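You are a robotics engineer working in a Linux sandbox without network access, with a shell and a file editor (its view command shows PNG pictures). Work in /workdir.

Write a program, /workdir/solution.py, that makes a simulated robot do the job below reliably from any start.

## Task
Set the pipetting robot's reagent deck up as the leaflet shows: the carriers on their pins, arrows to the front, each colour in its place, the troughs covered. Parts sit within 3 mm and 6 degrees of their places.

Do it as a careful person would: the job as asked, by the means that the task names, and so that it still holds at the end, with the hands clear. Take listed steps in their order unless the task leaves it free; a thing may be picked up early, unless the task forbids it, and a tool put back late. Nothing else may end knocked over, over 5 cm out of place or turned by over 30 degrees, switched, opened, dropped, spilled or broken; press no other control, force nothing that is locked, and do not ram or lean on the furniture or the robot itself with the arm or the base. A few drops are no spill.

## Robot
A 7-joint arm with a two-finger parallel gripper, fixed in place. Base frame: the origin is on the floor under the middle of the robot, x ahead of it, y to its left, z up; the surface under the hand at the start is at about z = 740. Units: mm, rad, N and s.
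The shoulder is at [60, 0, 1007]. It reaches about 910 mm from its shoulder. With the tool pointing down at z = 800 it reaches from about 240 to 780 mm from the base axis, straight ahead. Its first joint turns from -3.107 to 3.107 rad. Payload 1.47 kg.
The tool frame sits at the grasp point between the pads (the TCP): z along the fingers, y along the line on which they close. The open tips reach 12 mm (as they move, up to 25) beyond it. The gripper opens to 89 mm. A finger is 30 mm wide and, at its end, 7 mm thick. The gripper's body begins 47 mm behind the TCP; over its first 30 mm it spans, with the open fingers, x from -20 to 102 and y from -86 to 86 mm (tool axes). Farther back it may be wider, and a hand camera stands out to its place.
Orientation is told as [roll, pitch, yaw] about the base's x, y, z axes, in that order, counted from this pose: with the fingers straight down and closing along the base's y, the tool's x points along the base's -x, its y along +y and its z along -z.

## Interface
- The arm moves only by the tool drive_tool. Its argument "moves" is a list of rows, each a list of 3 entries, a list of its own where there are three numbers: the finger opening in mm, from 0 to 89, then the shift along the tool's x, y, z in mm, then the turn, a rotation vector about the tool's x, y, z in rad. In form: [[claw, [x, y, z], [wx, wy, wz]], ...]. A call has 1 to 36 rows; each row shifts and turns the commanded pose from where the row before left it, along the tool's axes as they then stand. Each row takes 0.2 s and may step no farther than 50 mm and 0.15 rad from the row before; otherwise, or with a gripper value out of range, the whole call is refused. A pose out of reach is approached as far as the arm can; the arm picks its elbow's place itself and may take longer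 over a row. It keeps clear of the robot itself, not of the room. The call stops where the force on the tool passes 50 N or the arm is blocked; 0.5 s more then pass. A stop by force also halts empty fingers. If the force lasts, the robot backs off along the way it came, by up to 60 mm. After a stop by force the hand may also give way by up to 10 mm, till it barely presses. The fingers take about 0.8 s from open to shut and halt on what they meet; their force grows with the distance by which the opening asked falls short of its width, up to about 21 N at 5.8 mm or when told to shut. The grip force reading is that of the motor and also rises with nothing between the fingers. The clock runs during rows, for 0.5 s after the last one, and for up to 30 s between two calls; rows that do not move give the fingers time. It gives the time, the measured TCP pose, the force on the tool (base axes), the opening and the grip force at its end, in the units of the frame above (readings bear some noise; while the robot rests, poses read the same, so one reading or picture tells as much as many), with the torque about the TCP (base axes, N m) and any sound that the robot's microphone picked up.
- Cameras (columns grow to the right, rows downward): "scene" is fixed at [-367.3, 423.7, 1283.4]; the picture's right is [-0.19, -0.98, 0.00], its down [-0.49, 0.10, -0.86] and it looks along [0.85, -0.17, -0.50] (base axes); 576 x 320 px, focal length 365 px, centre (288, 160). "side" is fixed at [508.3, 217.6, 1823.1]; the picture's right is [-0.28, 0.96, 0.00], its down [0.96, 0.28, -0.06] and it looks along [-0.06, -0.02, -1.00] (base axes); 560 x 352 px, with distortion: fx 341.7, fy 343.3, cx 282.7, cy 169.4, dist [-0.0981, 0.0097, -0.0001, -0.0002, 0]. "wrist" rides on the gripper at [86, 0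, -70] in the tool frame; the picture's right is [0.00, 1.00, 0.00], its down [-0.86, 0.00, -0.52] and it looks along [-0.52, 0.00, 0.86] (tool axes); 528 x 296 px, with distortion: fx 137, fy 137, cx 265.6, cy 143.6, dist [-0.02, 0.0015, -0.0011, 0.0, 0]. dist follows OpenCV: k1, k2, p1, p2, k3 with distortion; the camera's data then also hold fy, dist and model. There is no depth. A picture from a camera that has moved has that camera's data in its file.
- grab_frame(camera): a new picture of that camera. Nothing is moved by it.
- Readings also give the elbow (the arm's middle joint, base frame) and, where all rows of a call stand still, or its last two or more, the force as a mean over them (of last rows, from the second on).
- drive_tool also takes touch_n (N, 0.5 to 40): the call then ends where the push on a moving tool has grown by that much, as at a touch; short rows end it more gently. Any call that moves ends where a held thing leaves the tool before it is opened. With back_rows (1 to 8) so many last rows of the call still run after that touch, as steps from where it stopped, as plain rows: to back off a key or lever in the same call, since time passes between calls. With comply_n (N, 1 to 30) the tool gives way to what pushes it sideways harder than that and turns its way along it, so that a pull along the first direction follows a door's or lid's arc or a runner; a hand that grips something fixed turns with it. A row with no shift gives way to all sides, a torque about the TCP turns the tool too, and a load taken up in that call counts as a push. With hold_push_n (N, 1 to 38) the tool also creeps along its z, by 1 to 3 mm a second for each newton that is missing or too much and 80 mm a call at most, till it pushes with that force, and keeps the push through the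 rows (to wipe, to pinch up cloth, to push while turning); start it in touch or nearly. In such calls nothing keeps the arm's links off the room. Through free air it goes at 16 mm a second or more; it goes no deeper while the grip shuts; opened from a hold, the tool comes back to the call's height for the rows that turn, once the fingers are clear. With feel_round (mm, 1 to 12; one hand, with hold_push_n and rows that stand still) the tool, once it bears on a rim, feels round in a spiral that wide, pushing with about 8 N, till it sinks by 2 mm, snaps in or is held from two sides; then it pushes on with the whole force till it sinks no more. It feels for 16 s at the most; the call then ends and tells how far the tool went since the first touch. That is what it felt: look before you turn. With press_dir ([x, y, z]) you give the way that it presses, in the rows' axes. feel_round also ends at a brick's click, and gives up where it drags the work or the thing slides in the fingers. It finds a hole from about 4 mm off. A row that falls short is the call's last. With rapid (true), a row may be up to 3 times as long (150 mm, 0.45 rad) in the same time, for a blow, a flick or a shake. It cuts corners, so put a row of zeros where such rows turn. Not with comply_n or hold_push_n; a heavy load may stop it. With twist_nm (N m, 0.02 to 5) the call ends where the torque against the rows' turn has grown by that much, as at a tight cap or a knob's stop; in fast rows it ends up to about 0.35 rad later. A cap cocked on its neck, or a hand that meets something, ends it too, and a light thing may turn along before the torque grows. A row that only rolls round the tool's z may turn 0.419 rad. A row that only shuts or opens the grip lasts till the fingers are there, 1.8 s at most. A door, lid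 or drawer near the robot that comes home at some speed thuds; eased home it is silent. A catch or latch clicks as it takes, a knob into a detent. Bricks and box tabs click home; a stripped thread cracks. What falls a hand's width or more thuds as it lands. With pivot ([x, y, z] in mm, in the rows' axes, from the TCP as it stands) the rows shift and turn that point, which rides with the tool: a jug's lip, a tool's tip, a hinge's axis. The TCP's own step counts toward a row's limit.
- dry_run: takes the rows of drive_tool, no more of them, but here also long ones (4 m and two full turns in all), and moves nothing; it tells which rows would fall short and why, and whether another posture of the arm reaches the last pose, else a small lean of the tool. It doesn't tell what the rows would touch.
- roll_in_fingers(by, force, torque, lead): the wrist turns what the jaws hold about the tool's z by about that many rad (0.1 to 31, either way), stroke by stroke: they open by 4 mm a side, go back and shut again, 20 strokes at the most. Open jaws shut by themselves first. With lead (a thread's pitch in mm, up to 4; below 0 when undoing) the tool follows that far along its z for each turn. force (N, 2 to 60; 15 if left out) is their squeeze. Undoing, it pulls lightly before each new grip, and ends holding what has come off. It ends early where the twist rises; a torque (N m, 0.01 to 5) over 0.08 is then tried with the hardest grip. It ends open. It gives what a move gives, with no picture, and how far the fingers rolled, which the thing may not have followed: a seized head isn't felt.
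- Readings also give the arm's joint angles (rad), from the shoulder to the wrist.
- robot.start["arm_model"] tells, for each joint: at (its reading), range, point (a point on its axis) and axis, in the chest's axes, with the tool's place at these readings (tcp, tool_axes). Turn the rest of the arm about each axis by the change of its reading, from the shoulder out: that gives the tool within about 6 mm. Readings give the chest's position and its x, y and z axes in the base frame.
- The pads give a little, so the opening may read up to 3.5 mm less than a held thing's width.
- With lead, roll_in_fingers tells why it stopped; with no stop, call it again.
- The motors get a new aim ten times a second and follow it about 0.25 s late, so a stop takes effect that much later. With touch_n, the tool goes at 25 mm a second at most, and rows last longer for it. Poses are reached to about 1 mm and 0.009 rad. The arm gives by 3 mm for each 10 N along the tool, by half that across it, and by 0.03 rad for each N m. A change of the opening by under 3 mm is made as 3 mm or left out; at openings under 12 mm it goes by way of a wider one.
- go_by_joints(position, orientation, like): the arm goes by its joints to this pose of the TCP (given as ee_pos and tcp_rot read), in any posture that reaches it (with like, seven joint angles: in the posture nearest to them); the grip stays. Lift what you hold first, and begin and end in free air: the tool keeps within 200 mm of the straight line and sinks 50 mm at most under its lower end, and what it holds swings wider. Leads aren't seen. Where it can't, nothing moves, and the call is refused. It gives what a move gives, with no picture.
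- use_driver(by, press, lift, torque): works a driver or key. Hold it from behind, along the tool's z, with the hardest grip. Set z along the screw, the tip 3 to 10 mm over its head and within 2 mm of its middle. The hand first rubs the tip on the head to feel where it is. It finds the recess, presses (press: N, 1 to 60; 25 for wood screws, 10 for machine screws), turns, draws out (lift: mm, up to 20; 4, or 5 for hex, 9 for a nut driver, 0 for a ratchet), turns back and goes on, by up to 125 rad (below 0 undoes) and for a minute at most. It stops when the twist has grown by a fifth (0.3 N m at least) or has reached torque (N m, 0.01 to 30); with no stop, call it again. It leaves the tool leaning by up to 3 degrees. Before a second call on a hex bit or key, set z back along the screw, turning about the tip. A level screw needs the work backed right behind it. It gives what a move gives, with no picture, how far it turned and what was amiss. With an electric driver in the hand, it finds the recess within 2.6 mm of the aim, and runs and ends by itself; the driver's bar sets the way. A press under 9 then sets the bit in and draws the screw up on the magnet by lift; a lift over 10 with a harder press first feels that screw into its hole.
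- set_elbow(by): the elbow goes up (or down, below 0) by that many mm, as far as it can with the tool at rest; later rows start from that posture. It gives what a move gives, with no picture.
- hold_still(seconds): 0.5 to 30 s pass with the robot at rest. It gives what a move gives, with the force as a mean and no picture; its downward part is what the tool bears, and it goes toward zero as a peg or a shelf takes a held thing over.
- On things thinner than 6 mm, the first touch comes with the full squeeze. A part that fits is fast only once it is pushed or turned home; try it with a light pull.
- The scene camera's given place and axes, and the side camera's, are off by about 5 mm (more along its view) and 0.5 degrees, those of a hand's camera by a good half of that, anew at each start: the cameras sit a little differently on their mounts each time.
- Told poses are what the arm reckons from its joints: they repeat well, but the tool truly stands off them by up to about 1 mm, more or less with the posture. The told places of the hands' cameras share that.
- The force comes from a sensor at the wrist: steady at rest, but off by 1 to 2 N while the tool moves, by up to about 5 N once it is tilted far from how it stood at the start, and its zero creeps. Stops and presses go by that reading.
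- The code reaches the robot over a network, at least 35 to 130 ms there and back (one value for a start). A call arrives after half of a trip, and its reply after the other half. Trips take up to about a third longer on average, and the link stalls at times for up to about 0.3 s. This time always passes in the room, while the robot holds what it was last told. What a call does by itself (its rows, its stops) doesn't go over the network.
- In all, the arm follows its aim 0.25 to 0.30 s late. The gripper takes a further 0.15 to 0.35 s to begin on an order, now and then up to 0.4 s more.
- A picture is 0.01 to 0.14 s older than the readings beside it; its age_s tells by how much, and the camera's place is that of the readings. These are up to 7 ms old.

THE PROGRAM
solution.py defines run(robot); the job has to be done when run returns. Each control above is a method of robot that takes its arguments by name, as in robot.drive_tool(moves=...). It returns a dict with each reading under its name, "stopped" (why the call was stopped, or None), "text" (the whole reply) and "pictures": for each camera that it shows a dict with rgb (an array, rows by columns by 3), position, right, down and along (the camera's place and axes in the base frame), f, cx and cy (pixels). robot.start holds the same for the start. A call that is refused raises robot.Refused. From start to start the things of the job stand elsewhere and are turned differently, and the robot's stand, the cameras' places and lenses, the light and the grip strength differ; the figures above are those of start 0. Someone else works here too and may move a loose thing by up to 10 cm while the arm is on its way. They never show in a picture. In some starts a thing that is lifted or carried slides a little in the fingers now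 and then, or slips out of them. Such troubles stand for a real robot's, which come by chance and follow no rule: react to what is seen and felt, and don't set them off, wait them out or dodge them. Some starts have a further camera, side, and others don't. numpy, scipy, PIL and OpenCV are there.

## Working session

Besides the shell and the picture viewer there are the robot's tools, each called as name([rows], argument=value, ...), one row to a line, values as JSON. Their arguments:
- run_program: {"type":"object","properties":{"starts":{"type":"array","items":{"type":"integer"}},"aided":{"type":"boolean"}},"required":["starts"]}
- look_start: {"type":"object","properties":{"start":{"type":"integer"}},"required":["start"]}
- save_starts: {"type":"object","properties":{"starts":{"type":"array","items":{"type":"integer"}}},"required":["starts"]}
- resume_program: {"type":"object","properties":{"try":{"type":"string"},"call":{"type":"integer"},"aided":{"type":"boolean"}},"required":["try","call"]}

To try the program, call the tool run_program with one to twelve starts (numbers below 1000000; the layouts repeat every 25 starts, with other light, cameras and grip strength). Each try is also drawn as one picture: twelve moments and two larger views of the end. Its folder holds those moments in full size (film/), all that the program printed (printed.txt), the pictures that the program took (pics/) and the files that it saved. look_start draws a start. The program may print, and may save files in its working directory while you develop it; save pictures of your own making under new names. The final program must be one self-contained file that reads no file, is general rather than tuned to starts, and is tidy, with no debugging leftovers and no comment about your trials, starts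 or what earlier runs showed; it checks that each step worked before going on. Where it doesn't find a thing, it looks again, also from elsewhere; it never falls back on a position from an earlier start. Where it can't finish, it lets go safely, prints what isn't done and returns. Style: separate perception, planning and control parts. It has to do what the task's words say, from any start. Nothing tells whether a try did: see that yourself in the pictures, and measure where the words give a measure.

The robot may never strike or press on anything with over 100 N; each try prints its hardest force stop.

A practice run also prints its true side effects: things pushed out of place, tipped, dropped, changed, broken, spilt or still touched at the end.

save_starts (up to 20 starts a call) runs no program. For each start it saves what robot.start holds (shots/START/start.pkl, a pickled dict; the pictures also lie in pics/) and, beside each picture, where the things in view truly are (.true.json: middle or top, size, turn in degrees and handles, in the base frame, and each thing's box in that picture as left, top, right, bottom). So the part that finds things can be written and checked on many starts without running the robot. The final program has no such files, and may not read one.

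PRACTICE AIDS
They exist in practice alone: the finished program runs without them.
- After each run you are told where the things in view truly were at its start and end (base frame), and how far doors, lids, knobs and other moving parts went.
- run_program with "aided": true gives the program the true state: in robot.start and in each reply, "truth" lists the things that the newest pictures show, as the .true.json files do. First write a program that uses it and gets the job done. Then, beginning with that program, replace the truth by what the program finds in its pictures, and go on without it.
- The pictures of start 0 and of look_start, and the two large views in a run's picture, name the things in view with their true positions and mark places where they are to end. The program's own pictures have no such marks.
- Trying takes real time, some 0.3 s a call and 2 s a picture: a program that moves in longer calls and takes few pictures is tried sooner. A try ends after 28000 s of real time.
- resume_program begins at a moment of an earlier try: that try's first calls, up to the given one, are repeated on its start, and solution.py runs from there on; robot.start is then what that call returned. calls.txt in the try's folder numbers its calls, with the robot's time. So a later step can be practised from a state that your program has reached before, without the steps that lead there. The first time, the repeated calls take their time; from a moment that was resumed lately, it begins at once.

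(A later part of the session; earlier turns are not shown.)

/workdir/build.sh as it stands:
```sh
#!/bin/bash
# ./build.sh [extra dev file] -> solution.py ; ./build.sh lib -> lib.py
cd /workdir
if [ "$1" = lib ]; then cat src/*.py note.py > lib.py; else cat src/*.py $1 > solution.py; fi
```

```bash
cd /workdir; cat src/f_planning* src/g_control*
```

```text
# ======================================================================== planning

MARGINS = (1, 3, 6, 12, 24)                                # steps of clearance round the hand
TIGHTNESS = np.array([np.inf, 1.6, 0.5, 0.15, 0.03, 0])    # the cost of keeping so many of them
PLAY = 10.0                # how much wider than a part the fingers open
APPROACH = 60.0            # the straight way in to a grip, and out of it
TRAVEL = 85.0              # the least height above the bench for travelling
MOST_LEAN = 1.1


@cache
def hand_points(opening):
    fingers = [solid.surface(6 if solid.radius < 30 else 12) for solid in finger_solids(opening)]
    body = [Solid(s.frame, s.half + 4, s.is_round).surface(14 if s.radius < 100 else 28)
            for s in HAND_SOLIDS + CAMERA_SOLIDS]
    return np.vstack(fingers + body)


def gripping_points(width, opening):
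    """The hand's surface with the fingers open, and the fingertips as they stand when shut."""
    shut = hand_points(width)
    return np.vstack([hand_points(opening), shut[shut[:, 2] > tip_reach(width) - 1]])


class Room:
    """The free space over the bench.  Away from the board and the parts, things that are
    no business of this job may stand; the hand is kept above the height of those.
    """

    def __init__(self, bench, without=None):
        table = bench.deck[2, 3]
        bare = Relief(bench.deck)
        self.things = bare.plus(bench.loose_solids(without))
        known = bench.floor.plus([s for part in bench.parts if part.pose is not None for s in part.solids])
        away = cv2.distanceTransform((known.heights < table + 1).astype(np.uint8), cv2.DIST_L2, 5)
        strange = table + np.select([away > 130, away > 72], [150, 105], 0).astype(np.float32)
        if bench.leaflet is None:
            strange[:, 150 - Relief.CORNER[1]:] = table + 280
        self.layers = []
        for margin in MARGINS:
            things = self.things.widened(margin).heights
            layer = np.maximum(bench.floor_within(margin).heights + 1.5, things + 0.7 * margin * (things > table))
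            self.layers.append(np.maximum(layer, strange) if margin > 1 else layer)
        self.layers = np.dstack(self.layers)

    def clearance(self, tools, points):
        """How many of the margins the points keep, for each of a stack of tool poses."""
        def count(batch):
            spots = carry(batch, points)
            cells = self.things.cells(spots)
            return (spots[..., 2:] > self.layers[cells[..., 0], cells[..., 1]]).all(1).sum(1)

        return in_batches(count, tools, 100000 // len(points))


@dataclass
class Grips:
    """Ways to hold a part: tool poses in the part's frame, the widths held and how poor each is."""
    tools: np.ndarray
    widths: np.ndarray
    costs: np.ndarray

    def only(self, chosen):
        return Grips(self.tools[chosen], self.widths[chosen], self.costs[chosen])


def grips_on(hold, side):
    """Grips that close on a solid along the x axis of a side: all round it, at several depths."""
    half = abs(hold.half @ side[:3, :3])
    across = [0] if hold.is_round else between(-half[1], half[1], 1.5)
    face = np.array(list(itertools.product([0], across, between(-half[2], half[2], 1.5))))
    for pitch in np.arange(24) * np.pi / 12 if half[0] < 32 else ():
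        frame = spin(X * pitch) @ tool_pose((0, 0, 0), np.pi / 2)
        x, _, z = carry(inverse(frame), face).T
        for shift in (0, -6, 6, -13, 13, -30, 30, -50, 50, -70, 70):
            under = z[abs(x - shift) < 13]
            for tip in under.min() + np.array([6, 8.5, 11, 14, 17, 21, 26, 32]) if len(under) else ():
                area = ((under < tip) & (under > tip - 35)).sum() * (20 if hold.is_round else 2.25)
                if area > 70 and tip < under.max() + 14 and abs(shift) <= x.max() + 1:
                    tool = hold.frame @ side @ frame @ pose((shift, 0, tip - tip_reach(2 * half[0])))
                    yield tool, 2 * half[0], 120 / area + 0.004 * abs(shift)


@cache
def all_grips(part):
    sides = [spin(Z * turn) for turn in np.arange(4 // (part.symmetry or 4)) * np.pi / 2]
    sides += ON_SIDE[::part.symmetry] if part.symmetry else []
    found = [grip for hold in part.shape.holds for side in sides for grip in grips_on(hold, side)]
    return Grips(*map(np.array, zip(*found)))


def fits_hand(part, tool, width):
    """Whether the part, so held, touches nothing but the pads."""
    points = carry(inverse(tool), part.shape.hull)
    knuckles = Solid.between((-15, 15), (-45, 45), (-60, tip_reach(width) - 46))
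    return (min(solid.gap(points).min() for solid in finger_solids(width + 3) + [knuckles]) > 1.2
            and min(solid.gap(points).min() for solid in HAND_SOLIDS + CAMERA_SOLIDS) > 5)


def twins(part):
    """The turns about a part's z axis that leave it looking the same."""
    count = part.symmetry or 24
    return poses((0, 0, 0), matrices(np.outer(np.arange(count) * 2 * np.pi / count, Z)))


def lean_of(tools):
    return np.arccos(np.clip(-tools[..., 2, 2], -1, 1))


def opening_for(width, twist=0.0):
    return min(FULL_OPENING, (width + 34 * abs(np.sin(twist))) / np.cos(twist) + PLAY)


@dataclass
class Transfer:
    """One move of a part: how it is gripped and where it is put."""
    cost: float
    grip: np.ndarray            # the tool in the part's frame, once the fingers are shut
    width: float
    target: np.ndarray          # the part's pose when it is put down
    is_seat: bool               # whether that is its place, or only a spot to grip it anew
    pick: np.ndarray = None     # the tool's pose for the grip
    opening: float = None       # and the fingers' opening on the way there


class Planner:
    def __init__(self, kinematics, bench, camera):
        self.kinematics, self.bench, self.camera = kinematics, bench, camera
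        self.failures = []          # tool poses at which a grip did not work

    def bearing(self, point):
        return np.arctan2(*(point - self.kinematics.shoulder)[1::-1])

    def strain(self, tools):
        """The cost of the arm's posture at each tool pose; inf out of reach."""
        joints, reached = self.kinematics.solve(tools)
        elbow, wrist, roll = joints[:, 3], joints[:, 5], abs(joints[:, 6])
        cost = np.maximum(0, 1 - elbow) + 3 * np.maximum(0, elbow - 2.65) + 4 * np.maximum(0, 0.3 - wrist)
        return np.where(reached, cost + 0.01 * roll ** 2 + 0.5 * (roll > 2.65), np.inf)

    def viewpoint(self, room, points, reach, turn, lean, taken=()):
        """A free pose from which the camera sees the points: about this far off, turned from the
        arm's bearing and leant as wished, and from another side than the views already taken.
        """
        target = points.mean(0)
        wishes = np.array(list(itertools.product((1, 1.25, 1.6), np.arange(-8, 8) * np.pi / 8,
                                                 lean + np.array([0, -0.25, 0.25, -0.5, 0.5]))))
        tools = np.array([tool_pose(target, self.bearing(target) + turn + more, leant) for _, more, leant in wishes])
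        sights = tools[:, :3, :3] @ self.camera[:3, :3] @ unit(np.array([0, -0.33, 1]))
        eyes = target - reach * wishes[:, :1] * sights
        tools[:, :3, 3] = eyes - tools[:, :3, :3] @ self.camera[:3, 3]
        tools[:, 2, 3] = np.maximum(tools[:, 2, 3], self.bench.deck[2, 3] + TRAVEL + 15)
        lines = points + np.linspace(0.05, 0.9, 18)[:, None, None, None] * (eyes[:, None] - points)
        cost = 2 * (room.things(lines) > lines[..., 2]).any(0).mean(1)
        cost += 1.5 * (wishes[:, 0] - 1) + 0.3 * abs(wishes[:, 1]) + 0.8 * abs(wishes[:, 2] - lean)
        for view in taken:
            cost += 2.5 * np.maximum(0, 0.6 - norm(sights - unit(target - view.eye)))
        cost += self.strain(tools) + np.where(room.clearance(tools, hand_points(FULL_OPENING)) < 5, np.inf, 0)
        return tools[cost.argmin()] if np.isfinite(cost.min()) else None

    def route(self, room, start, goal, points):
        """A path for the tool: straight up, across in an arc of the joints, and straight down."""
        best, most = None, 1
        for height, detour in itertools.product((0, 25, 55, 95, 150, 220), ((), (0,), (1,), (0, 1))):
            least = self.bench.deck[2, 3] + TRAVEL + height
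            ends = [shifted(T, Z * max(0, least - carry(T, points)[:, 2].min())) for T in (start, goal)]
            vias = [shifted(T, -self.bench.deck[:3, 1] * max(0, (inverse(self.bench.deck) @ T)[1, 3] + 20)) for T in ends]
            stops = np.array([ends[0]] + [vias[i] for i in detour] + [ends[1]])
            joints, reached = self.kinematics.solve(stops)
            if not reached[1:].all():
                continue
            path = [stops[0]]
            for (a, b), (first, last) in zip(itertools.pairwise(joints), itertools.pairwise(stops)):
                shares = between(0, 1, 1 / max(1, distance(first, last) / 38, abs(b - a).max() / 0.125))
                arc = self.kinematics.forward(a + shares[:, None] * (b - a))[0]
                arc[:, 2, 3] = first[2, 3] + shares * (last[2, 3] - first[2, 3])
                path += [*arc, last]
            clearance = room.clearance(np.array(path), points).min()
            if clearance > most:
                best, most = path + [goal], clearance
            if most == len(MARGINS):
                break
        return best

    def _handling(self, room, part, T, grips, twist=0.0):
        """For each grip the cost of using it on the part at pose T, and the best tool pose for that.

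        With a twist the hand comes in turned about the vertical, and the fingers swing the part in line.
        """
        tools = T @ twins(part) @ grips.tools[:, None]
        tools[..., :3, :3] = spin(Z * twist)[:3, :3] @ tools[..., :3, :3]
        costs = np.full(tools.shape[:2], np.inf)
        for width in np.unique(grips.widths):
            points = gripping_points(width, opening_for(width, twist))
            tips = np.array(list(itertools.product((-15, 15), (-width / 2 - 5, width / 2 + 5), [tip_reach(width)])))
            wanted = (grips.widths == width) & np.isfinite(grips.costs)
            family, twin = np.nonzero(wanted[:, None] & (lean_of(tools) < MOST_LEAN))
            keep = room.clearance(tools[family, twin], tips) > 0
            keep &= np.isin(family, [i for i in set(family[keep]) if fits_hand(part, grips.tools[i], width)])
            family, twin = family[keep], twin[keep]
            if len(family):
                chosen = tools[family, twin]
                clearance = np.min([room.clearance(chosen @ pose((0, 0, -back)), points)
                                    for back in (0, APPROACH / 2, APPROACH)], axis=0)
                if twist:
                    swung = shifted(chosen @ np.linalg.inv(grips.tools[family]), 3 * Z)
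                    clearance *= room.clearance(swung, part.shape.corners) > 0
                lever = norm((carry(chosen, (0, 0, 12)) - carry(T, part.shape.middle))[:, :2])
                cost, free = TIGHTNESS[clearance] + 0.7 * lean_of(chosen) ** 2 + (lever / 70) ** 2, clearance > 0
                if free.any():
                    hover = chosen[free] @ pose((0, 0, -APPROACH))
                    cost[free] += np.max([self.strain(way) for way in (chosen[free], hover, shifted(hover, 60 * Z))], axis=0)
                costs[family, twin] = cost
        for failure in self.failures:
            costs += 1.5 / (1 + (((tools - failure) / [0.4, 0.4, 0.4, 10]) ** 2).sum((-1, -2)))
        return costs.min(1), tools[np.arange(len(tools)), costs.argmin(1)]

    def _putting(self, room, part, T, grips, is_seat):
        """The best of the grips to put a part down at pose T, as a transfer that lacks its pick."""
        costs, tools = self._handling(room, part, T, grips)
        costs = grips.costs + (2 if is_seat else 1) * costs
        best = costs.argmin()
        grip = grips.tools[best]
        return Transfer(costs[best], grip, grips.widths[best], tools[best] @ inverse(grip), is_seat)

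    def _parkings(self, room, part, stance):
        """For each of several headings, the best free and level spot for the part in a stance."""
        deck, floor = self.bench.deck, self.bench.floor
        is_free = (room.things.heights < deck[2, 3] + 1) & (floor.heights > deck[2, 3] + 1)
        is_free &= floor.widened(1).heights == floor.widened(-1).heights
        space = Relief(deck, cv2.distanceTransform(is_free.astype(np.uint8), cv2.DIST_L2, 5))
        spots = carry(deck, at_height(np.mgrid[-390:400:15, -120:100:15].reshape(2, -1).T, 0))
        spots = spots[floor(spots) < deck[2, 3] + BOARD + 1]
        comfort = abs(norm((spots - self.kinematics.shoulder)[:, :2]) - 470)
        for heading in np.arange(12 // (part.symmetry or 1)) * np.pi / 6 if part.symmetry or tilt(stance) else [0]:
            turn = (deck @ spin(Z * heading) @ stance)[:3, :3]
            places = poses(spots - turn @ part.shape.middle, np.tile(turn, (len(spots), 1, 1)))
            free = space(carry(places, part.shape.corners)).min(1)
            best = np.argmax(np.minimum(free, 55) - 0.1 * comfort - 100 * (free < 10))
            if free[best] >= 10:
                yield settle(part.shape, places[[best]], floor)[0]

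    def _parking(self, room, part, grips):
        """The best way to a free spot, judged together with the best next move from there."""
        every = all_grips(part)
        seating = every.costs + 2 * self._handling(room, part, self.bench.goal(part), every)[0]
        righting = every.costs + 4 + 2 * lean_of(every.tools) ** 2
        onward = Grips(every.tools, every.widths, np.minimum(seating, righting)).only(lean_of(every.tools) < 1.6)
        plans = []
        for stance in [UPRIGHT] + ON_END[::part.symmetry or 2] + ON_SIDE[::part.symmetry or 1][:2 * part.symmetry]:
            for spot in self._parkings(room, part, stance):
                plan = self._putting(room, part, spot, grips, False)
                if np.isfinite(plan.cost):
                    plan.cost += 1.5 + min(20, (onward.costs + self._handling(room, part, spot, onward)[0]).min())
                    plans.append(plan)
            if any(plan.cost < 20 for plan in plans):
                break
        return plans

    def _destination(self, room, part, grips, may_seat):
        """Where to go with a part, and by which of the grips; None if there is no way."""
        plans = [self._putting(room, part, self.bench.goal(part), grips, True)] if may_seat else []
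        if not plans or plans[0].cost > grips.costs.min() + 2.5:
            plans += self._parking(room, part, grips)
        note('destination', part, [round(float(plan.cost), 2) for plan in plans])
        return min((plan for plan in plans if np.isfinite(plan.cost)), key=lambda plan: plan.cost, default=None)

    def _transfer(self, room, part, grips, twists, may_seat):
        ways = []
        for twist in twists:
            costs, picks = self._handling(room, part, part.pose, grips, twist)
            ways.append((grips.costs + costs + 3 * abs(twist), picks, twist))
            if ways[0][0].min() < 3:
                break
        costs, picks, twist = min(ways, key=lambda way: way[0].min())
        if not np.isfinite(costs.min()):
            return None
        plan = self._destination(room, part, Grips(grips.tools, grips.widths, costs), may_seat)
        if plan is not None:
            plan.pick = picks[(grips.tools == plan.grip).all((1, 2)).argmax()]
            plan.opening = opening_for(plan.width, twist)
            note('transfer', part, plan, twist, costs.min())
        return plan

    def transfer(self, room, part, may_seat=True):
        """Plan the next move of a part, trying the plain grips first; None if there is no way."""
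        every = all_grips(part)
        if may_seat and tilt(part.pose) < 0.1:
            plain = every.only(lean_of(every.tools) < 0.1)
            costs, _ = self._handling(room, part, self.bench.goal(part), plain)
            plan = self._transfer(room, part, plain.only(costs < 0.3), [0], True) if costs.min() < 0.3 else None
            if plan is not None and plan.cost < 0.8:
                return plan
        return self._transfer(room, part, every, (0, -0.25, 0.25, -0.5, 0.5) if part.symmetry else [0], may_seat)

    def put_down(self, room, part, plan, may_seat):
        """Plan anew where a held part goes, after it has shifted in the fingers; None if nowhere."""
        return self._destination(room, part, Grips(plan.grip[None], np.array([plan.width]), np.zeros(1)), may_seat)

    def in_the_way(self, part, T, margin):
        """The other loose parts within a margin of a part at pose T or above it, nearest first."""
        path = [solid.moved(shifted(T, up * Z)) for solid in part.shape.solids for up in (0, 20, 40, 60)]
        gaps = {other: min(solid.gap(carry(other.pose, other.shape.hull)).min() for solid in path)
                for other in self.bench.parts if other is not part and other.pose is not None and not other.is_seated}
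        return sorted((other for other, gap in gaps.items() if gap < margin), key=gaps.get)

    def can_hold(self, room, tool, width):
        points = gripping_points(width, opening_for(width))
        return room.clearance(tool[None], points)[0] > 0 and np.isfinite(self.strain(tool[None])[0])

# ========================================================================= control

class Arm:
    """Moves the tool along straight lines and keeps track of the commanded pose."""

    def __init__(self, robot):
        self.robot, self.reading = robot, robot.start
        self.claw, self.aim = FULL_OPENING, self.pose

    @property
    def pose(self):
        turn = Rotation.from_euler("xyz", self.reading["tcp_rot"]).as_matrix()
        return pose(self.reading["ee_pos"], turn @ FINGERS_DOWN)

    @property
    def opening(self):
        return self.reading["gripper_width"]

    @property
    def joints(self):
        return np.array(self.reading["joint angles"])

    def follow(self, path, step=48.0, **guard):
        """Go through the poses of a path; tell whether the last one was reached."""
        poses = [self.aim]
        for goal in path:
            start = poses[-1]
            count = int(max(distance(start, goal) / step, norm(turn_between(start, goal)) / 0.145)) + 1
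            poses += [blend(start, goal, (i + 1) / count) for i in range(count)]
        poses.append(poses[-1])
        for first in range(0, len(poses) - 1, 36):
            if not self._drive(poses[first:first + 37], guard):
                return False
        return True

    def _drive(self, poses, guard):
        steps = [inverse(a) @ b for a, b in zip(poses, poses[1:])]
        rows = [[self.claw, s[:3, 3].tolist(), turn_between(np.eye(4), s).tolist()] for s in steps]
        self.reading = self.robot.drive_tool(moves=rows, **guard)
        now, goal = self.pose, poses[-1]
        arrived = (self.reading["stopped"] is None and distance(now, goal) < 4
                   and norm(turn_between(now, goal)) < 0.03)
        trust = min(1.0, 0.25 + distance(poses[0], goal) / 300) if arrived else 1.0
        self.aim = blend(goal, now, trust)
        return arrived

    def set_opening(self, opening):
        self.claw = float(np.clip(opening, 0, FULL_OPENING))
        self.reading = self.robot.drive_tool(moves=[[self.claw, [0, 0, 0], [0, 0, 0]]] * 3)

    def take_posture(self, goal, joints):
        """Go to a pose by the joints, in the posture nearest to the given one."""
        angles = Rotation.from_matrix(goal[:3, :3] @ FINGERS_DOWN).as_euler("xyz")
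        try:
            self.reading = self.robot.go_by_joints(
                position=goal[:3, 3].tolist(), orientation=angles.tolist(), like=joints.tolist())
        except self.robot.Refused:
            return False
        self.aim = self.pose
        return True

    def feel_in(self, spiral, push):
        """Press a held part straight down and feel round till it sinks into its place."""
        self.reading = self.robot.drive_tool(moves=[[self.claw, [0, 0, 0], [0, 0, 0]]] * 4, hold_push_n=push,
                                             feel_round=spiral, press_dir=(-self.pose[2, :3]).tolist())
        self.aim = self.pose

    def picture(self, camera="wrist"):
        return self.robot.grab_frame(camera=camera)["pictures"][camera]
```

```bash
cd /workdir; cat src/h_job* dev.py note.py; ./build.sh dev.py
```

```text
# ========================================================================= the job

OVERLOOK = 1060.0          # a height for the tool above everything on the bench
ABOVE = 45.0               # how far over its place a held part is measured
TRIES = 12                 # the most moves spent on a part in one round

# Tool poses over the deck (x, y, height, heading, lean) that show the plate from several sides.
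CALIBRATION = [(0, 0, 160, 0, 0), (0, -10, 110, 0, 0.3), (0, 0, 120, -1.5, 0), (0, 0, 120, 1.5, 0), (0, 0, 140, 2.5, -0.25)]
# The spots round the deck that a survey looks at.
SURVEY = [(-200, 20), (-380, 90), (-370, -40), (-100, -130), (130, -130), (220, 40), (370, -110), (390, 60), (320, 200)]
DULL = ("black", "white", "grey", "brown")


class Setback(Exception):
    """A step did not work out, and the part has to be looked for anew."""


class Scout:
    """Takes the hand camera round the bench and keeps the bench's model up to date."""

    def __init__(self, arm, bench, planner):
        self.arm, self.bench, self.planner = arm, bench, planner

    def look(self):
        return self.bench.view(self.arm.picture(), self.arm.pose, self.arm.opening)

    def go(self, room, goal, opening):
        """Take the empty hand to a pose, and open it as asked on the way."""
        arm = self.arm
        path = self.planner.route(room, arm.aim, goal, np.vstack([hand_points(arm.claw), hand_points(opening)]))
        if path is None:
            return False
        if opening != arm.claw:
            arm.follow(path[:1])
            arm.set_opening(opening)
        return arm.follow(path)

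    def look_from(self, room, tool):
        """A list with the view from a free pose, empty if the hand does not get there.

        Straight moves let the elbow creep sideways, so it is put back here where there is room.
        """
        arrived = self.go(room, tool, FULL_OPENING)
        if abs(self.arm.joints[2]) > 0.45:
            self.arm.take_posture(self.arm.aim, self.planner.kinematics.solve([self.arm.aim])[0][0])
        return [self.look()] if arrived else []

    def views_of(self, points, reach, wishes, taken=()):
        """Add pictures of the points to those taken, one for each wished turn and lean."""
        room, views = Room(self.bench), list(taken)
        for turn, lean in wishes:
            tool = self.planner.viewpoint(room, points, reach, turn, lean, views)
            views += self.look_from(room, tool) if tool is not None else []
        return views

    def find_deck(self):
        """Find the deck from above, calibrate the camera on it and find the leaflet behind it."""
        arm, bench, kinematics = self.arm, self.bench, self.planner.kinematics
        bearing, overviews = self.planner.bearing(arm.pose[:3, 3]), []
        for turn in (0, 0.6, -0.6, 1.2, -1.2):
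            arm.follow([shifted(arm.aim, Z * max(0, OVERLOOK - arm.aim[2, 3]))])
            heading = bearing + turn
            tool = tool_pose(kinematics.shoulder * [1, 1, 0] + [400 * np.cos(heading), 400 * np.sin(heading), OVERLOOK], heading)
            arm.take_posture(tool, kinematics.solve([tool])[0][0])
            overviews.append(self.look())
            if bench.find_deck(overviews):
                views = self.deck_views()
                if len(views) > 2 and bench.calibrate(views):
                    if not bench.find_leaflet(views):
                        bench.find_leaflet(self.views_of(carry(bench.deck, [(0, 140, 60)]), 300, [(0.5, 0.3), (-0.5, 0.3)], views))
                    return views
        return None

    def deck_views(self):
        deck, room, views = self.bench.deck, Room(self.bench), []
        back = np.arctan2(deck[1, 1], deck[0, 1])
        side = 1 if wrap(self.planner.bearing(deck[:3, 3]) - back) > 0 else -1
        for *place, heading, lean in CALIBRATION:
            views += self.look_from(room, tool_pose(carry(deck, place), back + side * heading, lean))
        return views

    def survey(self, parts, views=(), rounds=3):
        """Look all over the bench for the parts, from other sides each round till all are found."""
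        bench, views = self.bench, list(views)
        missing = sorted(parts, key=lambda part: part.colour in DULL)
        for count in range(rounds):
            for i, spot in enumerate(SURVEY):
                turn = bench.rng.uniform(-1.5, 1.5) if count else 0.7 * (i % 3 - 1)
                views += self.views_of(carry(bench.deck, [(*spot, 20)]), 250 - 30 * count, [(turn, 0.1)])
            missing = [part for part in missing if not (bench.find(part, views) or bench.find(part, views, effort=4))]
            views = views[-len(SURVEY):]
            if not missing:
                return

    def locate(self, part):
        """Measure a part from two sides, searching farther if it is not where it was; give the views."""
        bench, reach = self.bench, 135 + 0.3 * part.shape.size.max()
        for _ in range(4):
            if part.pose is None:
                self.survey([part], rounds=2)
                if part.pose is None:
                    break
            spot = part.middle
            views = self.views_of(carry(part.pose, part.shape.corners), reach, [(0.9, -0.2), (-0.9, -0.2)])
            if not (views and bench.find(part, views, spot)):
                views = self.views_of(spot[None], 240, [(-1.5, 0), (0, 0.2), (1.5, 0)], views)
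                if not (views and bench.find(part, views, spot, 2.5 * NUDGE, effort=4)):
                    part.pose = None
            elif norm(part.middle - spot) < 60:
                self.check_neighbours(part, views)
                return views
        raise Setback("I cannot find it")

    def check_neighbours(self, part, views):
        """Check the loose parts that the pictures show round a part; tell whether they lie as before."""
        bench, unchanged = self.bench, True
        for other in bench.parts:
            if other is part or other.pose is None or other.is_seated or norm(other.middle - part.middle) > 220:
                continue
            witnesses, before = [view for view in views if bench.is_in_sight(other, view)], other.middle
            if witnesses and not bench.is_there(other, witnesses):
                bench.find(other, views, before)
                note('neighbour', other, norm(other.middle - before))
                unchanged &= norm(other.middle - before) < 10
        return unchanged


class Handler:
    """Moves one part: grips it, carries it, lowers it under force watch and lets go."""

    def __init__(self, scout, part, may_seat):
        self.scout, self.arm, self.bench, self.planner = scout, scout.arm, scout.bench, scout.planner
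        self.part, self.may_seat, self.room = part, may_seat, Room(scout.bench, part)
        self.plan = self.planner.transfer(self.room, part, may_seat)

    def move(self, views):
        self.approach(views)
        source = self.part.pose
        try:
            self.grip()
            self.deliver(source)
        finally:
            self.arm.set_opening(max(opening_for(self.plan.width), self.arm.opening + 6))
            self.withdraw()

    def withdraw(self):
        self.arm.follow([self.arm.aim @ pose((0, 0, -APPROACH))], step=15)

    def approach(self, views):
        """Stop short of the part, make sure that nothing has moved, close in and look once more."""
        arm, part, plan = self.arm, self.part, self.plan
        if not self.scout.go(self.room, plan.pick @ pose((0, 0, -APPROACH)), plan.opening):
            self.planner.failures.append(plan.pick)
            raise Setback("the hand did not get there")
        view = self.scout.look()
        if not (self.bench.is_there(part, [view]) and self.scout.check_neighbours(part, [view])):
            raise Setback("things have moved")
        seen = refine(part, part.pose, views + [view], self.bench.solids(part), self.bench.ground(part), (2, 1.5))
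        part.pose, plan.pick = seen, seen @ inverse(part.pose) @ plan.pick
        arrived = arm.follow([plan.pick @ pose((0, 0, -0.8 * APPROACH)), plan.pick], step=4.5, touch_n=5)
        if not (arrived and self.bench.is_there(part, [self.scout.look()])):
            self.planner.failures.append(plan.pick)
            self.withdraw()
            raise Setback("it is not between the fingers" if arrived else "the fingers met something")

    def grip(self):
        self.arm.set_opening(0)
        if not self.is_holding():
            self.planner.failures.append(self.plan.pick)
            raise Setback("the grip missed")

    @property
    def held(self):
        """Where the part is if it has not shifted in the fingers."""
        return self.arm.pose @ inverse(self.plan.grip)

    def is_holding(self):
        return -3.8 < self.arm.opening - self.plan.width < 2.5

    def follow(self, path, **options):
        """Move with the part in hand; tell whether the end of the path was reached."""
        arrived = self.arm.follow(path, **options)
        self.part.pose = self.held
        if not self.is_holding():
            self.part.pose = settle(self.part.shape, self.held[None], self.bench.floor)[0]
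            raise Setback("it slipped out of the fingers")
        return arrived

    def deliver(self, source):
        """Bring the held part to its target; failing that to a free spot, or back to its source."""
        misfits = 0
        for _ in range(8):
            self.follow([shifted(self.arm.aim, 20 * Z)], step=5, touch_n=15)
            if misfits >= 2:
                self.may_seat, misfits = False, 0
                self.retarget(source)
            if not self.carry_over():
                misfits += 1
            elif (tool := self.measure(source)) is None:
                misfits += 0.5
            elif self.lower(tool):
                return
            else:
                misfits += 1
        self.follow([shifted(self.arm.aim, -200 * Z)], step=4, touch_n=5)
        raise Setback("it does not go down into place")

    def carry_over(self):
        plan = self.plan
        above = shifted(plan.target @ plan.grip, ABOVE * Z)
        points = np.vstack([hand_points(plan.width), carry(inverse(plan.grip), self.part.shape.corners)])
        path = [above] if self.is_over(above) else self.planner.route(self.room, self.arm.aim, above, points)
        return path is not None and self.follow(path)

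    def is_over(self, tool):
        return norm((tool - self.arm.aim)[:2, 3]) < 15 and norm(turn_between(tool, self.arm.aim)) < 0.15

    def measure(self, source):
        """Look how the part sits in the fingers and where its place is; give the tool's pose
        for putting it there, or None if the hand has to go elsewhere first.
        """
        plan, part, view = self.plan, self.part, self.scout.look()
        held = self.bench.in_hand(part, self.held, view)
        held = self.held if held is None else held
        plan.grip, target = inverse(held) @ view.tool, plan.target
        if plan.is_seat:
            target = self.bench.seat_as_seen(part, view, held) @ inverse(self.bench.goal(part)) @ target
        tool = target @ plan.grip
        if not self.planner.can_hold(self.room, tool, plan.width):
            self.retarget(source)
            return None
        return tool if self.is_over(tool) else None

    def retarget(self, source):
        plan = self.planner.put_down(self.room, self.part, self.plan, self.may_seat)
        self.plan = plan or Transfer(0, self.plan.grip, self.plan.width, source, False)

    def lower(self, tool):
        """Lower the part till it touches; tell whether it went far enough down to be let go."""
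        self.follow([shifted(tool, (ABOVE - 10) * Z), shifted(tool, -1.5 * Z)], step=3.2, touch_n=7)
        short = self.arm.pose[2, 3] - tool[2, 3]
        note('lowered', self.part, short, self.arm.reading)
        if self.plan.is_seat and 4 < short < POCKET + 6:
            self.arm.feel_in(5, 10)
            short = self.arm.pose[2, 3] - tool[2, 3]
            note('felt', self.part, short, self.arm.reading)
            self.part.pose = self.held
        return short < (4 if self.plan.is_seat else 20)


def clear_away(scout, parts):
    """Move the first of the parts that can be gripped to a free spot; tell whether there was one."""
    for part in parts:
        views = scout.locate(part)
        handler = Handler(scout, part, may_seat=False)
        if handler.plan is not None:
            handler.move(views)
            scout.locate(part)
            return True
    return False


def set_in(scout, part):
    """Bring a part to its place, by way of other spots if need be, and see that it sits there."""
    bench, planner = scout.bench, scout.planner
    for attempt in range(TRIES):
        try:
            if attempt % 5 == 4:
                scout.survey([other for other in bench.parts if not other.is_seated], rounds=1)
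            views = scout.locate(part)
            part.is_seated = bench.is_home(part, part.pose)
            if part.is_seated:
                part.pose = bench.goal(part)
                return
            if clear_away(scout, planner.in_the_way(part, bench.goal(part), 12)):
                continue
            handler = Handler(scout, part, may_seat=True)
            if handler.plan is not None:
                handler.move(views)
            elif not clear_away(scout, planner.in_the_way(part, part.pose, 70)):
                print(f"{part.name}: there is no way to grip it")
                return
        except Setback as setback:
            print(f"{part.name}: {setback}")
            if part.pose is None:
                return


def inspect(scout):
    """Look at the deck from three sides, and strike out the parts that do not show in their places."""
    bench = scout.bench
    views = scout.views_of(carry(bench.deck, [(0, 0, 50)]), 190, [(-1.3, 0.1), (0, 0.2), (1.3, 0.1)])
    for part in reversed(bench.parts):
        if part.is_seated and not any(other.is_seated and other.bearer is part for other in bench.parts):
            part.is_seated = bench.find(part, views, part.middle, 20) and bench.is_home(part, part.pose)
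            if part.is_seated:
                part.pose = bench.goal(part)


def run(robot):
    arm, bench = Arm(robot), Bench()
    camera = inverse(arm.pose) @ View(robot.start["pictures"]["wrist"], arm.pose, arm.opening).told
    scout = Scout(arm, bench, Planner(Kinematics(robot.start), bench, camera))
    note('begin', scout)
    views = scout.find_deck()
    if views is None:
        print("Not done: I cannot find the deck.")
        return
    scout.survey(bench.parts, views)
    for _ in range(3):
        for part in bench.parts:
            if not part.is_seated and part.can_be_seated:
                set_in(scout, part)
        inspect(scout)
        if all(part.is_seated for part in bench.parts):
            break
    arm.follow([shifted(arm.aim, 50 * Z)])
    missing = [part.name for part in bench.parts if not part.is_seated]
    print("Not in place: " + ", ".join(missing) if missing else "The deck is set up.")

# ---------------------------------------------------------------- dev only
import resource, pickle, time, traceback
np.set_printoptions(precision=2, suppress=True, linewidth=170)
DEV = dict(views=[], events=[], truth={}, calls=0, last=None, said=[], now=[])
KINDS = {'trough carrier': 'trough carrier', 'vial carrier': 'vial carrier', 'tip carrier': 'tip carrier', 'trough': 'reagent trough', 'vial': 'dye vial', 'cup': 'used tip cup', 'rack': 'pipette tip rack'}


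def _err(part, T):
    kind = 'trough lid' if part.name.startswith('lid') else KINDS.get(part.name) or KINDS[part.name.split()[-1]]
    c = carry(T, part.shape.middle)
    ts = [t for t in DEV['now'] if t['name'] == kind]
    if not ts:
        return ''
    t = min(ts, key=lambda t: norm(c - t['centre']))
    per = {0: 1e-9, 1: 360, 2: 180}[part.symmetry]
    dy = (np.degrees(np.arctan2(T[1, 0], T[0, 0])) - t['yaw'] + per / 2) % per - per / 2
    return f"ERR {np.round(c - t['centre'], 1)} yaw {dy:.0f} tilt {np.degrees(tilt(T)):.0f}/{t['tilt']}"


def note(kind, *a):
    ids = lambda views: [getattr(v, 'n', -1) for v in views]
    say = lambda *x: print(f"  [{DEV['calls']}]", *x)
    if kind == 'begin':
        DEV['scout'] = a[0]
    elif kind == 'shows':
        if DEV['last']:
            c, e, n = a[0]
            what, DEV['last'] = DEV['last'], None
            DEV['events'][-1]['shows'] = (c, e, n)
            if not what.startswith('confirm') or e < .33 or c < .45 or n < 20:
                say(what, f"c{c:.2f} e{e:.2f} n{n:.0f}")
    elif kind in ('find', 'confirm', 'in hand'):
        part, T, views = a[:3]
        b = DEV['scout'].bench
        DEV['events'].append(dict(kind=kind, part=b.parts.index(part), T=T, views=ids(views), more=a[3:], poses=[p.pose for p in b.parts], seated=[p.is_seated for p in b.parts]))
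        if T is None:
            say(kind, part.name, 'nothing')
        else:
            v = ids(views)
            DEV['last'] = f"{kind} {part.name} v{v if len(v) < 5 else len(v)} @{carry(inverse(b.deck), carry(T, part.shape.middle)).round(0)} {_err(part, T)}" + DEV.pop('home', '')
            if kind == 'in hand':
                d = inverse(views[0].tool) @ T @ inverse(a[3]) @ views[0].tool
                m = views[0].tool[:3, :3].T @ (carry(T, part.shape.middle) - carry(a[3], part.shape.middle))
                DEV['last'] += f" slid {m.round(1)} {turn_between(np.eye(4), d)[1]:.3f} {a[4].round(1)}"
    elif kind == 'transfer':
        part, p = a[:2]
        say('plan', part.name, 'seat' if p.is_seat else 'PARK', f"w{p.width:.0f} lean {lean_of(p.pick):.2f}->{lean_of(p.target @ p.grip):.2f} tw {a[2]} grip {p.grip[:3, 3].round(0)} cost {p.cost:.2f}")
    elif kind in ('lowered', 'felt'):
        say(kind, f"short {a[1]:.1f} f {a[2]['force']} {str(a[2]['stopped'])[:60]}")
    elif kind == 'miss':
        if norm(a[1][:3, 3]) < 30:
            say('miss', a[0].name, a[1][:3, 3].round(1), f"tilt {tilt(a[1]):.3f} yaw {np.arctan2(a[1][1, 0], a[1][0, 0]):.3f}")
    elif kind == 'home':
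        DEV['home'] = f" home {a[3](a[1]):.2f} free {a[3](a[2]) if a[2] is not None else 0:.2f}"
    elif kind == 'neighbour':
        say('NEIGHBOUR', a[0].name, round(a[1], 1))


class Spy:
    def __init__(self, robot):
        self.robot, self.start, self.Refused = robot, robot.start, robot.Refused

    def __getattr__(self, name):
        def call(**k):
            r = getattr(self.robot, name)(**k)
            DEV['calls'] += 1
            if DEV['calls'] > 700:
                raise KeyboardInterrupt
            if name == 'grab_frame':
                DEV['now'] = list(r.get('truth') or [])
            elif r['stopped'] and not ('touch_n' in k and k['moves'][0][0] == 0 and 'as much as' in r['stopped']):
                print(f"  [{DEV['calls']}] STOPPED {name}: {r['stopped'][:70]} | f {r['force']} w {r['gripper_width']} j {r['joint angles']}")
            DEV['t'] = r.get('time_s', DEV.get('t'))
            return r
        return call


_view, _run, _follow = Bench.view, run, Arm.follow


def _spy_view(self, picture, tool, opening):
    v = _view(self, picture, tool, opening)
    v.n = len(DEV['views'])
    DEV['views'].append(dict(pic=dict(picture), T=tool, w=opening, truth=DEV['now'], call=DEV['calls'], j=DEV['scout'].arm.joints))
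    return v


def _spy_follow(self, path, *a, **k):
    ok = _follow(self, path, *a, **k)
    if not ok and self.reading['stopped'] is None:
        print(f"  [{DEV['calls']}] SHORT by {(path[-1] - self.pose)[:3, 3]} {turn_between(self.pose, path[-1])} j {self.joints}")
    return ok


Bench.view, Arm.follow = _spy_view, _spy_follow


_print, _log = print, open('dev.txt', 'w')


def print(*a):
    if a and isinstance(a[0], str) and not a[0].startswith((' ', 'calls', '*', 'Trace')):
        DEV['said'].append(f"[{DEV['calls']}] {a[0]}")
    _print(*a, file=_log, flush=True)


def run(robot):
    t = time.process_time()
    try:
        _run(Spy(robot))
    except BaseException:
        _print(traceback.format_exc()[-900:])
    b = DEV['scout'].bench
    j = np.array([v['j'] for v in DEV['views']])
    _print('; '.join(DEV['said'][-14:]))
    _print(f"rss {resource.getrusage(0).ru_maxrss / 1e3:.0f} calls {DEV['calls']} pics {len(DEV['views'])} cpu {time.process_time() - t:.0f} sim {DEV['t']} j3 {j[:, 2].min():.2f} {j[:, 2].max():.2f}")
    pickle.dump(dict(log=DEV['views'], events=DEV['events'], deck=b.deck, leaflet=b.leaflet, mount=b.mount, white=b.white,
                     start={k: (dict(v) if k == 'pictures' else v) for k, v in dict(robot.start).items()}), open('log.pkl', 'wb'))
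def note(*a): pass
```

run_program(starts=[200,201,206,217], aided=true)

```text
start 200: the program ran to its end; ended at 793 s after 343 calls; force stops 0; side effects: none; picture: runs/012_start200/film.png
truly, at the start (base frame, mm): deck plate middle [421.0, 251.0, 761.0], turned -45.0 degrees; trough carrier middle [163.0, 509.0, 758.0], turned -45.0 degrees; vial carrier middle [236.0, 438.0, 758.0], turned -45.0 degrees; tip carrier middle [281.0, 391.0, 758.0], turned -45.0 degrees; reagent trough middle [583.0, 169.0, 768.0], turned -135.0 degrees; trough lid middle [643.0, -76.0, 759.0], turned 128.0 degrees; reagent trough middle [636.0, 134.0, 768.0], turned -45.0 degrees; trough lid middle [520.0, 95.0, 759.0], turned 40.0 degrees; dye vial middle [695.0, -22.0, 777.0], turned -32.0 degrees; dye vial middle [772.0, 217.0, 769.0], turned -48.0 degrees; dye vial middle [364.0, 110.0, 777.0], turned 63.0 degrees; dye vial middle [774.0, 13.0, 769.0], turned 172.0 degrees; pipette tip rack middle [733.0, 57.0, 771.0], turned 120.0 degrees; used tip cup middle [780.0, 130.0, 767.0], turned -152.0 degrees
truly, at the end (base frame, mm): deck plate middle [421.0, 251.0, 761.0], turned -45.0 degrees; trough carrier middle [363.0, 309.0, 773.0], turned -45.0 degrees; vial carrier middle [421.0, 251.0, 773.0], turned -45.0 degrees; tip carrier middle [479.0, 193.0, 773.0], turned -45.0 degrees; reagent trough middle [338.0, 284.0, 788.0], turned -45.0 degrees; trough lid middle [338.0, 285.0, 812.0], turned 135.0 degrees; reagent trough middle [387.0, 333.0, 788.0], turned -45.0 degrees; trough lid middle [388.0, 333.0, 812.0], turned 135.0 degrees; dye vial middle [383.0, 212.0, 797.0], turned 21.0 degrees; dye vial middle [409.0, 237.0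, 797.0], turned 90.0 degrees; dye vial middle [433.0, 264.0, 797.0], turned 95.0 degrees; dye vial middle [460.0, 289.0, 797.0], turned -96.0 degrees; pipette tip rack middle [456.0, 169.0, 791.0], turned 135.0 degrees; used tip cup middle [508.0, 222.0, 795.0], turned -162.0 degrees; deck kit board middle [410.0, 240.0, 752.0], turned -45.0 degrees; deck leaflet middle [638.0, 428.0, 873.0], turned -44.0 degrees
[343] The deck is set up.
rss 511 calls 343 pics 109 cpu 115 sim 792.9 j3 -0.55 0.43

start 201: the program ran to its end; ended at 1925 s after 702 calls; force stops 2, the hardest at 50 N; side effects: drain peg1 tipped; drain peg1 on the floor; drain peg1 was pushed out of place; deck green is still touched; picture: runs/012_start201/film.png
truly, at the start (base frame, mm): deck plate middle [475.0, 380.0, 761.0], turned -90.0 degrees; trough carrier middle [458.0, 761.0, 758.0], turned 87.0 degrees; vial carrier middle [475.0, 667.0, 758.0], turned -90.0 degrees; tip carrier middle [475.0, 578.0, 758.0], turned -90.0 degrees; reagent trough middle [531.0, 192.0, 768.0], turned 167.0 degrees; trough lid middle [642.0, 0.0, 751.0], turned -168.0 degrees; reagent trough middle [544.0, 88.0, 768.0], turned -12.0 degrees; trough lid middle [417.0, 138.0, 759.0], turned -146.0 degrees; dye vial middle [336.0, 206.0, 777.0], turned -37.0 degrees; dye vial middle [297.0, 273.0, 769.0], turned -6.0 degrees; dye vial middle [455.0, -59.0, 749.0], turned 177.0 degrees; dye vial middle [314.0, 21.0, 769.0], turned 164.0 degrees; pipette tip rack middle [697.0, 98.0, 763.0], turned -17.0 degrees; used tip cup middle [304.0, 105.0, 767.0], turned -128.0 degrees; draining peg middle [361.0, -160.0, 793.0], turned -90.0 degrees; draining peg middle [409.0, -160.0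, 793.0], turned -90.0 degrees
truly, at the end (base frame, mm): deck plate middle [475.0, 381.0, 761.0], turned -90.0 degrees; trough carrier middle [475.0, 462.0, 773.0], turned -90.0 degrees; vial carrier middle [475.0, 380.0, 773.0], turned -90.0 degrees; tip carrier middle [475.0, 298.0, 773.0], turned -90.0 degrees; reagent trough middle [441.0, 462.0, 788.0], turned 90.0 degrees; trough lid middle [441.0, 461.0, 812.0], turned 90.0 degrees; reagent trough middle [511.0, 462.0, 788.0], turned -90.0 degrees; trough lid middle [510.0, 461.0, 812.0], turned -90.0 degrees; dye vial middle [421.0, 381.0, 797.0], turned -22.0 degrees; dye vial middle [457.0, 380.0, 797.0], turned -64.0 degrees; dye vial middle [492.0, 383.0, 812.0], turned -63.0 degrees; dye vial middle [529.0, 380.0, 797.0], turned -107.0 degrees; pipette tip rack middle [440.0, 299.0, 791.0], turned 90.0 degrees; used tip cup middle [515.0, 298.0, 795.0], turned -114.0 degrees; deck kit board middle [460.0, 380.0, 752.0], turned -90.0 degrees; deck leaflet middle [754.0, 398.0, 873.0], turned -85.0 degrees
KeyboardInterrupt

During handling of the above exception, another exception occurred:

Traceback (most recent call last):
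  File "solution.py", line 1823, in run
    _run(Spy(robot))
    ~~~~^^^^^^^^^^^^
  File "solution.py", line 1706, in run
    set_in(scout, part)
    ~~~~~~^^^^^^^^^^^^^
  File "solution.py", line 1672, in set_in
    handler.move(views)
    ~~~~~~~~~~~~^^^^^^^
  File "solution.py", line 1536, in move
    self.arm.set_opening(max(opening_for(self.plan.width), self.arm.opening + 6))
    ~~~~~~~~~~~~~~~~~~~~^^^^^^^^^^^^^^^^^^^^^^^^^^^^^^^^^^^^^^^^^^^^^^^^^^^^^^^^^
  File "solution.py", line 1371, in set_opening
    self.reading = self.robot.drive_tool(moves=[[self.claw, [0, 0, 0], [0, 0, 0]]] * 3)
                   ~~~~~~~~~~~~~~~~~~~~~^^^^^^^^^^^^^^^^^^^^^^^^^^^^^^^^^^^^^^^^^^^^^^^
  File "solution.py", line 1781, in call
    raise KeyboardInterrupt
KeyboardInterrupt

[182] lid of the white trough: things have moved; [284] green vial: the hand did not get there; [296] green vial: the fingers met something; [305] green vial: the hand did not get there; [442] green vial: it slipped out of the fingers
rss 563 calls 702 pics 203 cpu 280 sim 1920.9 j3 -0.69 0.44

start 206: the program ran to its end; ended at 964 s after 380 calls; force stops 0; side effects: none; picture: runs/012_start206/film.png
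truly, at the start (base frame, mm): deck plate middle [425.0, 330.0, 761.0], turned -90.0 degrees; trough carrier middle [425.0, 695.0, 758.0], turned -90.0 degrees; vial carrier middle [425.0, 617.0, 758.0], turned -90.0 degrees; tip carrier middle [459.0, 542.0, 758.0], turned 98.0 degrees; reagent trough middle [495.0, 155.0, 768.0], turned -90.0 degrees; trough lid middle [469.0, -78.0, 759.0], turned -130.0 degrees; reagent trough middle [500.0, 43.0, 768.0], turned 3.0 degrees; trough lid middle [263.0, 156.0, 752.0], turned 180.0 degrees; dye vial middle [296.0, -26.0, 777.0], turned -56.0 degrees; dye vial middle [553.0, 116.0, 769.0], turned -109.0 degrees; dye vial middle [344.0, -47.0, 777.0], turned 152.0 degrees; dye vial middle [251.0, -63.0, 769.0], turned -61.0 degrees; pipette tip rack middle [703.0, 45.0, 763.0], turned -83.0 degrees; used tip cup middle [359.0, 137.0, 775.0], turned -24.0 degrees; deck kit board middle [410.0, 330.0, 752.0], turned -90.0 degrees; deck leaflet middle [694.0, 321.0, 873.0], turned -85.0 degrees
truly, at the end (base frame, mm): deck plate middle [425.0, 330.0, 761.0], turned -90.0 degrees; trough carrier middle [425.0, 412.0, 773.0], turned -90.0 degrees; vial carrier middle [425.0, 330.0, 773.0], turned -90.0 degrees; tip carrier middle [425.0, 248.0, 773.0], turned -90.0 degrees; reagent trough middle [391.0, 412.0, 788.0], turned -90.0 degrees; trough lid middle [391.0, 412.0, 812.0], turned 90.0 degrees; reagent trough middle [461.0, 412.0, 788.0], turned -90.0 degrees; trough lid middle [461.0, 413.0, 812.0], turned 90.0 degrees; dye vial middle [371.0, 330.0, 797.0], turned -85.0 degrees; dye vial middle [408.0, 331.0, 797.0], turned -173.0 degrees; dye vial middle [444.0, 330.0, 797.0], turned 136.0 degrees; dye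 vial middle [479.0, 330.0, 797.0], turned -14.0 degrees; pipette tip rack middle [391.0, 248.0, 791.0], turned 90.0 degrees; used tip cup middle [465.0, 248.0, 795.0], turned -16.0 degrees; deck kit board middle [410.0, 330.0, 752.0], turned -90.0 degrees; deck leaflet middle [694.0, 321.0, 873.0], turned -85.0 degrees
[49] trough carrier: it slipped out of the fingers; [228] red vial: it is not between the fingers; [380] The deck is set up.
rss 515 calls 380 pics 117 cpu 138 sim 964.1 j3 -1.14 0.39

start 217: the program ran to its end; ended at 1030 s after 397 calls; force stops 0; side effects: none; picture: runs/012_start217/film.png
truly, at the start (base frame, mm): deck plate middle [421.0, 392.0, 761.0], turned -45.0 degrees; trough carrier middle [111.0, 710.0, 750.0], turned -52.0 degrees; vial carrier middle [243.0, 632.0, 758.0], turned 125.0 degrees; tip carrier middle [281.0, 532.0, 758.0], turned -45.0 degrees; reagent trough middle [594.0, 318.0, 768.0], turned -45.0 degrees; trough lid middle [724.0, 198.0, 759.0], turned -10.0 degrees; reagent trough middle [669.0, 245.0, 768.0], turned -19.0 degrees; trough lid middle [665.0, 115.0, 759.0], turned -177.0 degrees; dye vial middle [234.0, 331.0, 769.0], turned -155.0 degrees; dye vial middle [470.0, 222.0, 777.0], turned 176.0 degrees; dye vial middle [569.0, 206.0, 777.0], turned -99.0 degrees; dye vial middle [363.0, 226.0, 769.0], turned 136.0 degrees; pipette tip rack middle [811.0, 364.0, 763.0], turned 24.0 degrees; used tip cup middle [492.0, 80.0, 771.0], turned -119.0 degrees; draining peg middle [722.0, -70.0, 793.0], turned -45.0 degrees
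truly, at the end (base frame, mm): deck plate middle [420.0, 392.0, 761.0], turned -45.0 degrees; trough carrier middle [363.0, 450.0, 773.0], turned -45.0 degrees; vial carrier middle [421.0, 392.0, 773.0], turned -45.0 degrees; tip carrier middle [478.0, 333.0, 773.0], turned -45.0 degrees; reagent trough middle [339.0, 426.0, 788.0], turned -45.0 degrees; trough lid middle [339.0, 426.0, 812.0], turned -45.0 degrees; reagent trough middle [389.0, 475.0, 788.0], turned -45.0 degrees; trough lid middle [388.0, 475.0, 812.0], turned 135.0 degrees; dye vial middle [383.0, 354.0, 797.0], turned -167.0 degrees; dye vial middle [409.0, 380.0, 797.0], turned -99.0 degrees; dye vial middle [434.0, 405.0, 797.0], turned -74.0 degrees; dye vial middle [460.0, 430.0, 797.0], turned 143.0 degrees; pipette tip rack middle [453.0, 309.0, 791.0], turned -45.0 degrees; used tip cup middle [506.0, 361.0, 795.0], turned -40.0 degrees; deck kit board middle [410.0, 382.0, 752.0], turned -45.0 degrees; deck leaflet middle [616.0, 596.0, 873.0], turned -31.0 degrees
[44] trough carrier: the fingers met something; [121] tip carrier: things have moved; [397] The deck is set up.
rss 517 calls 397 pics 122 cpu 175 sim 1029.6 j3 -0.45 0.74
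```

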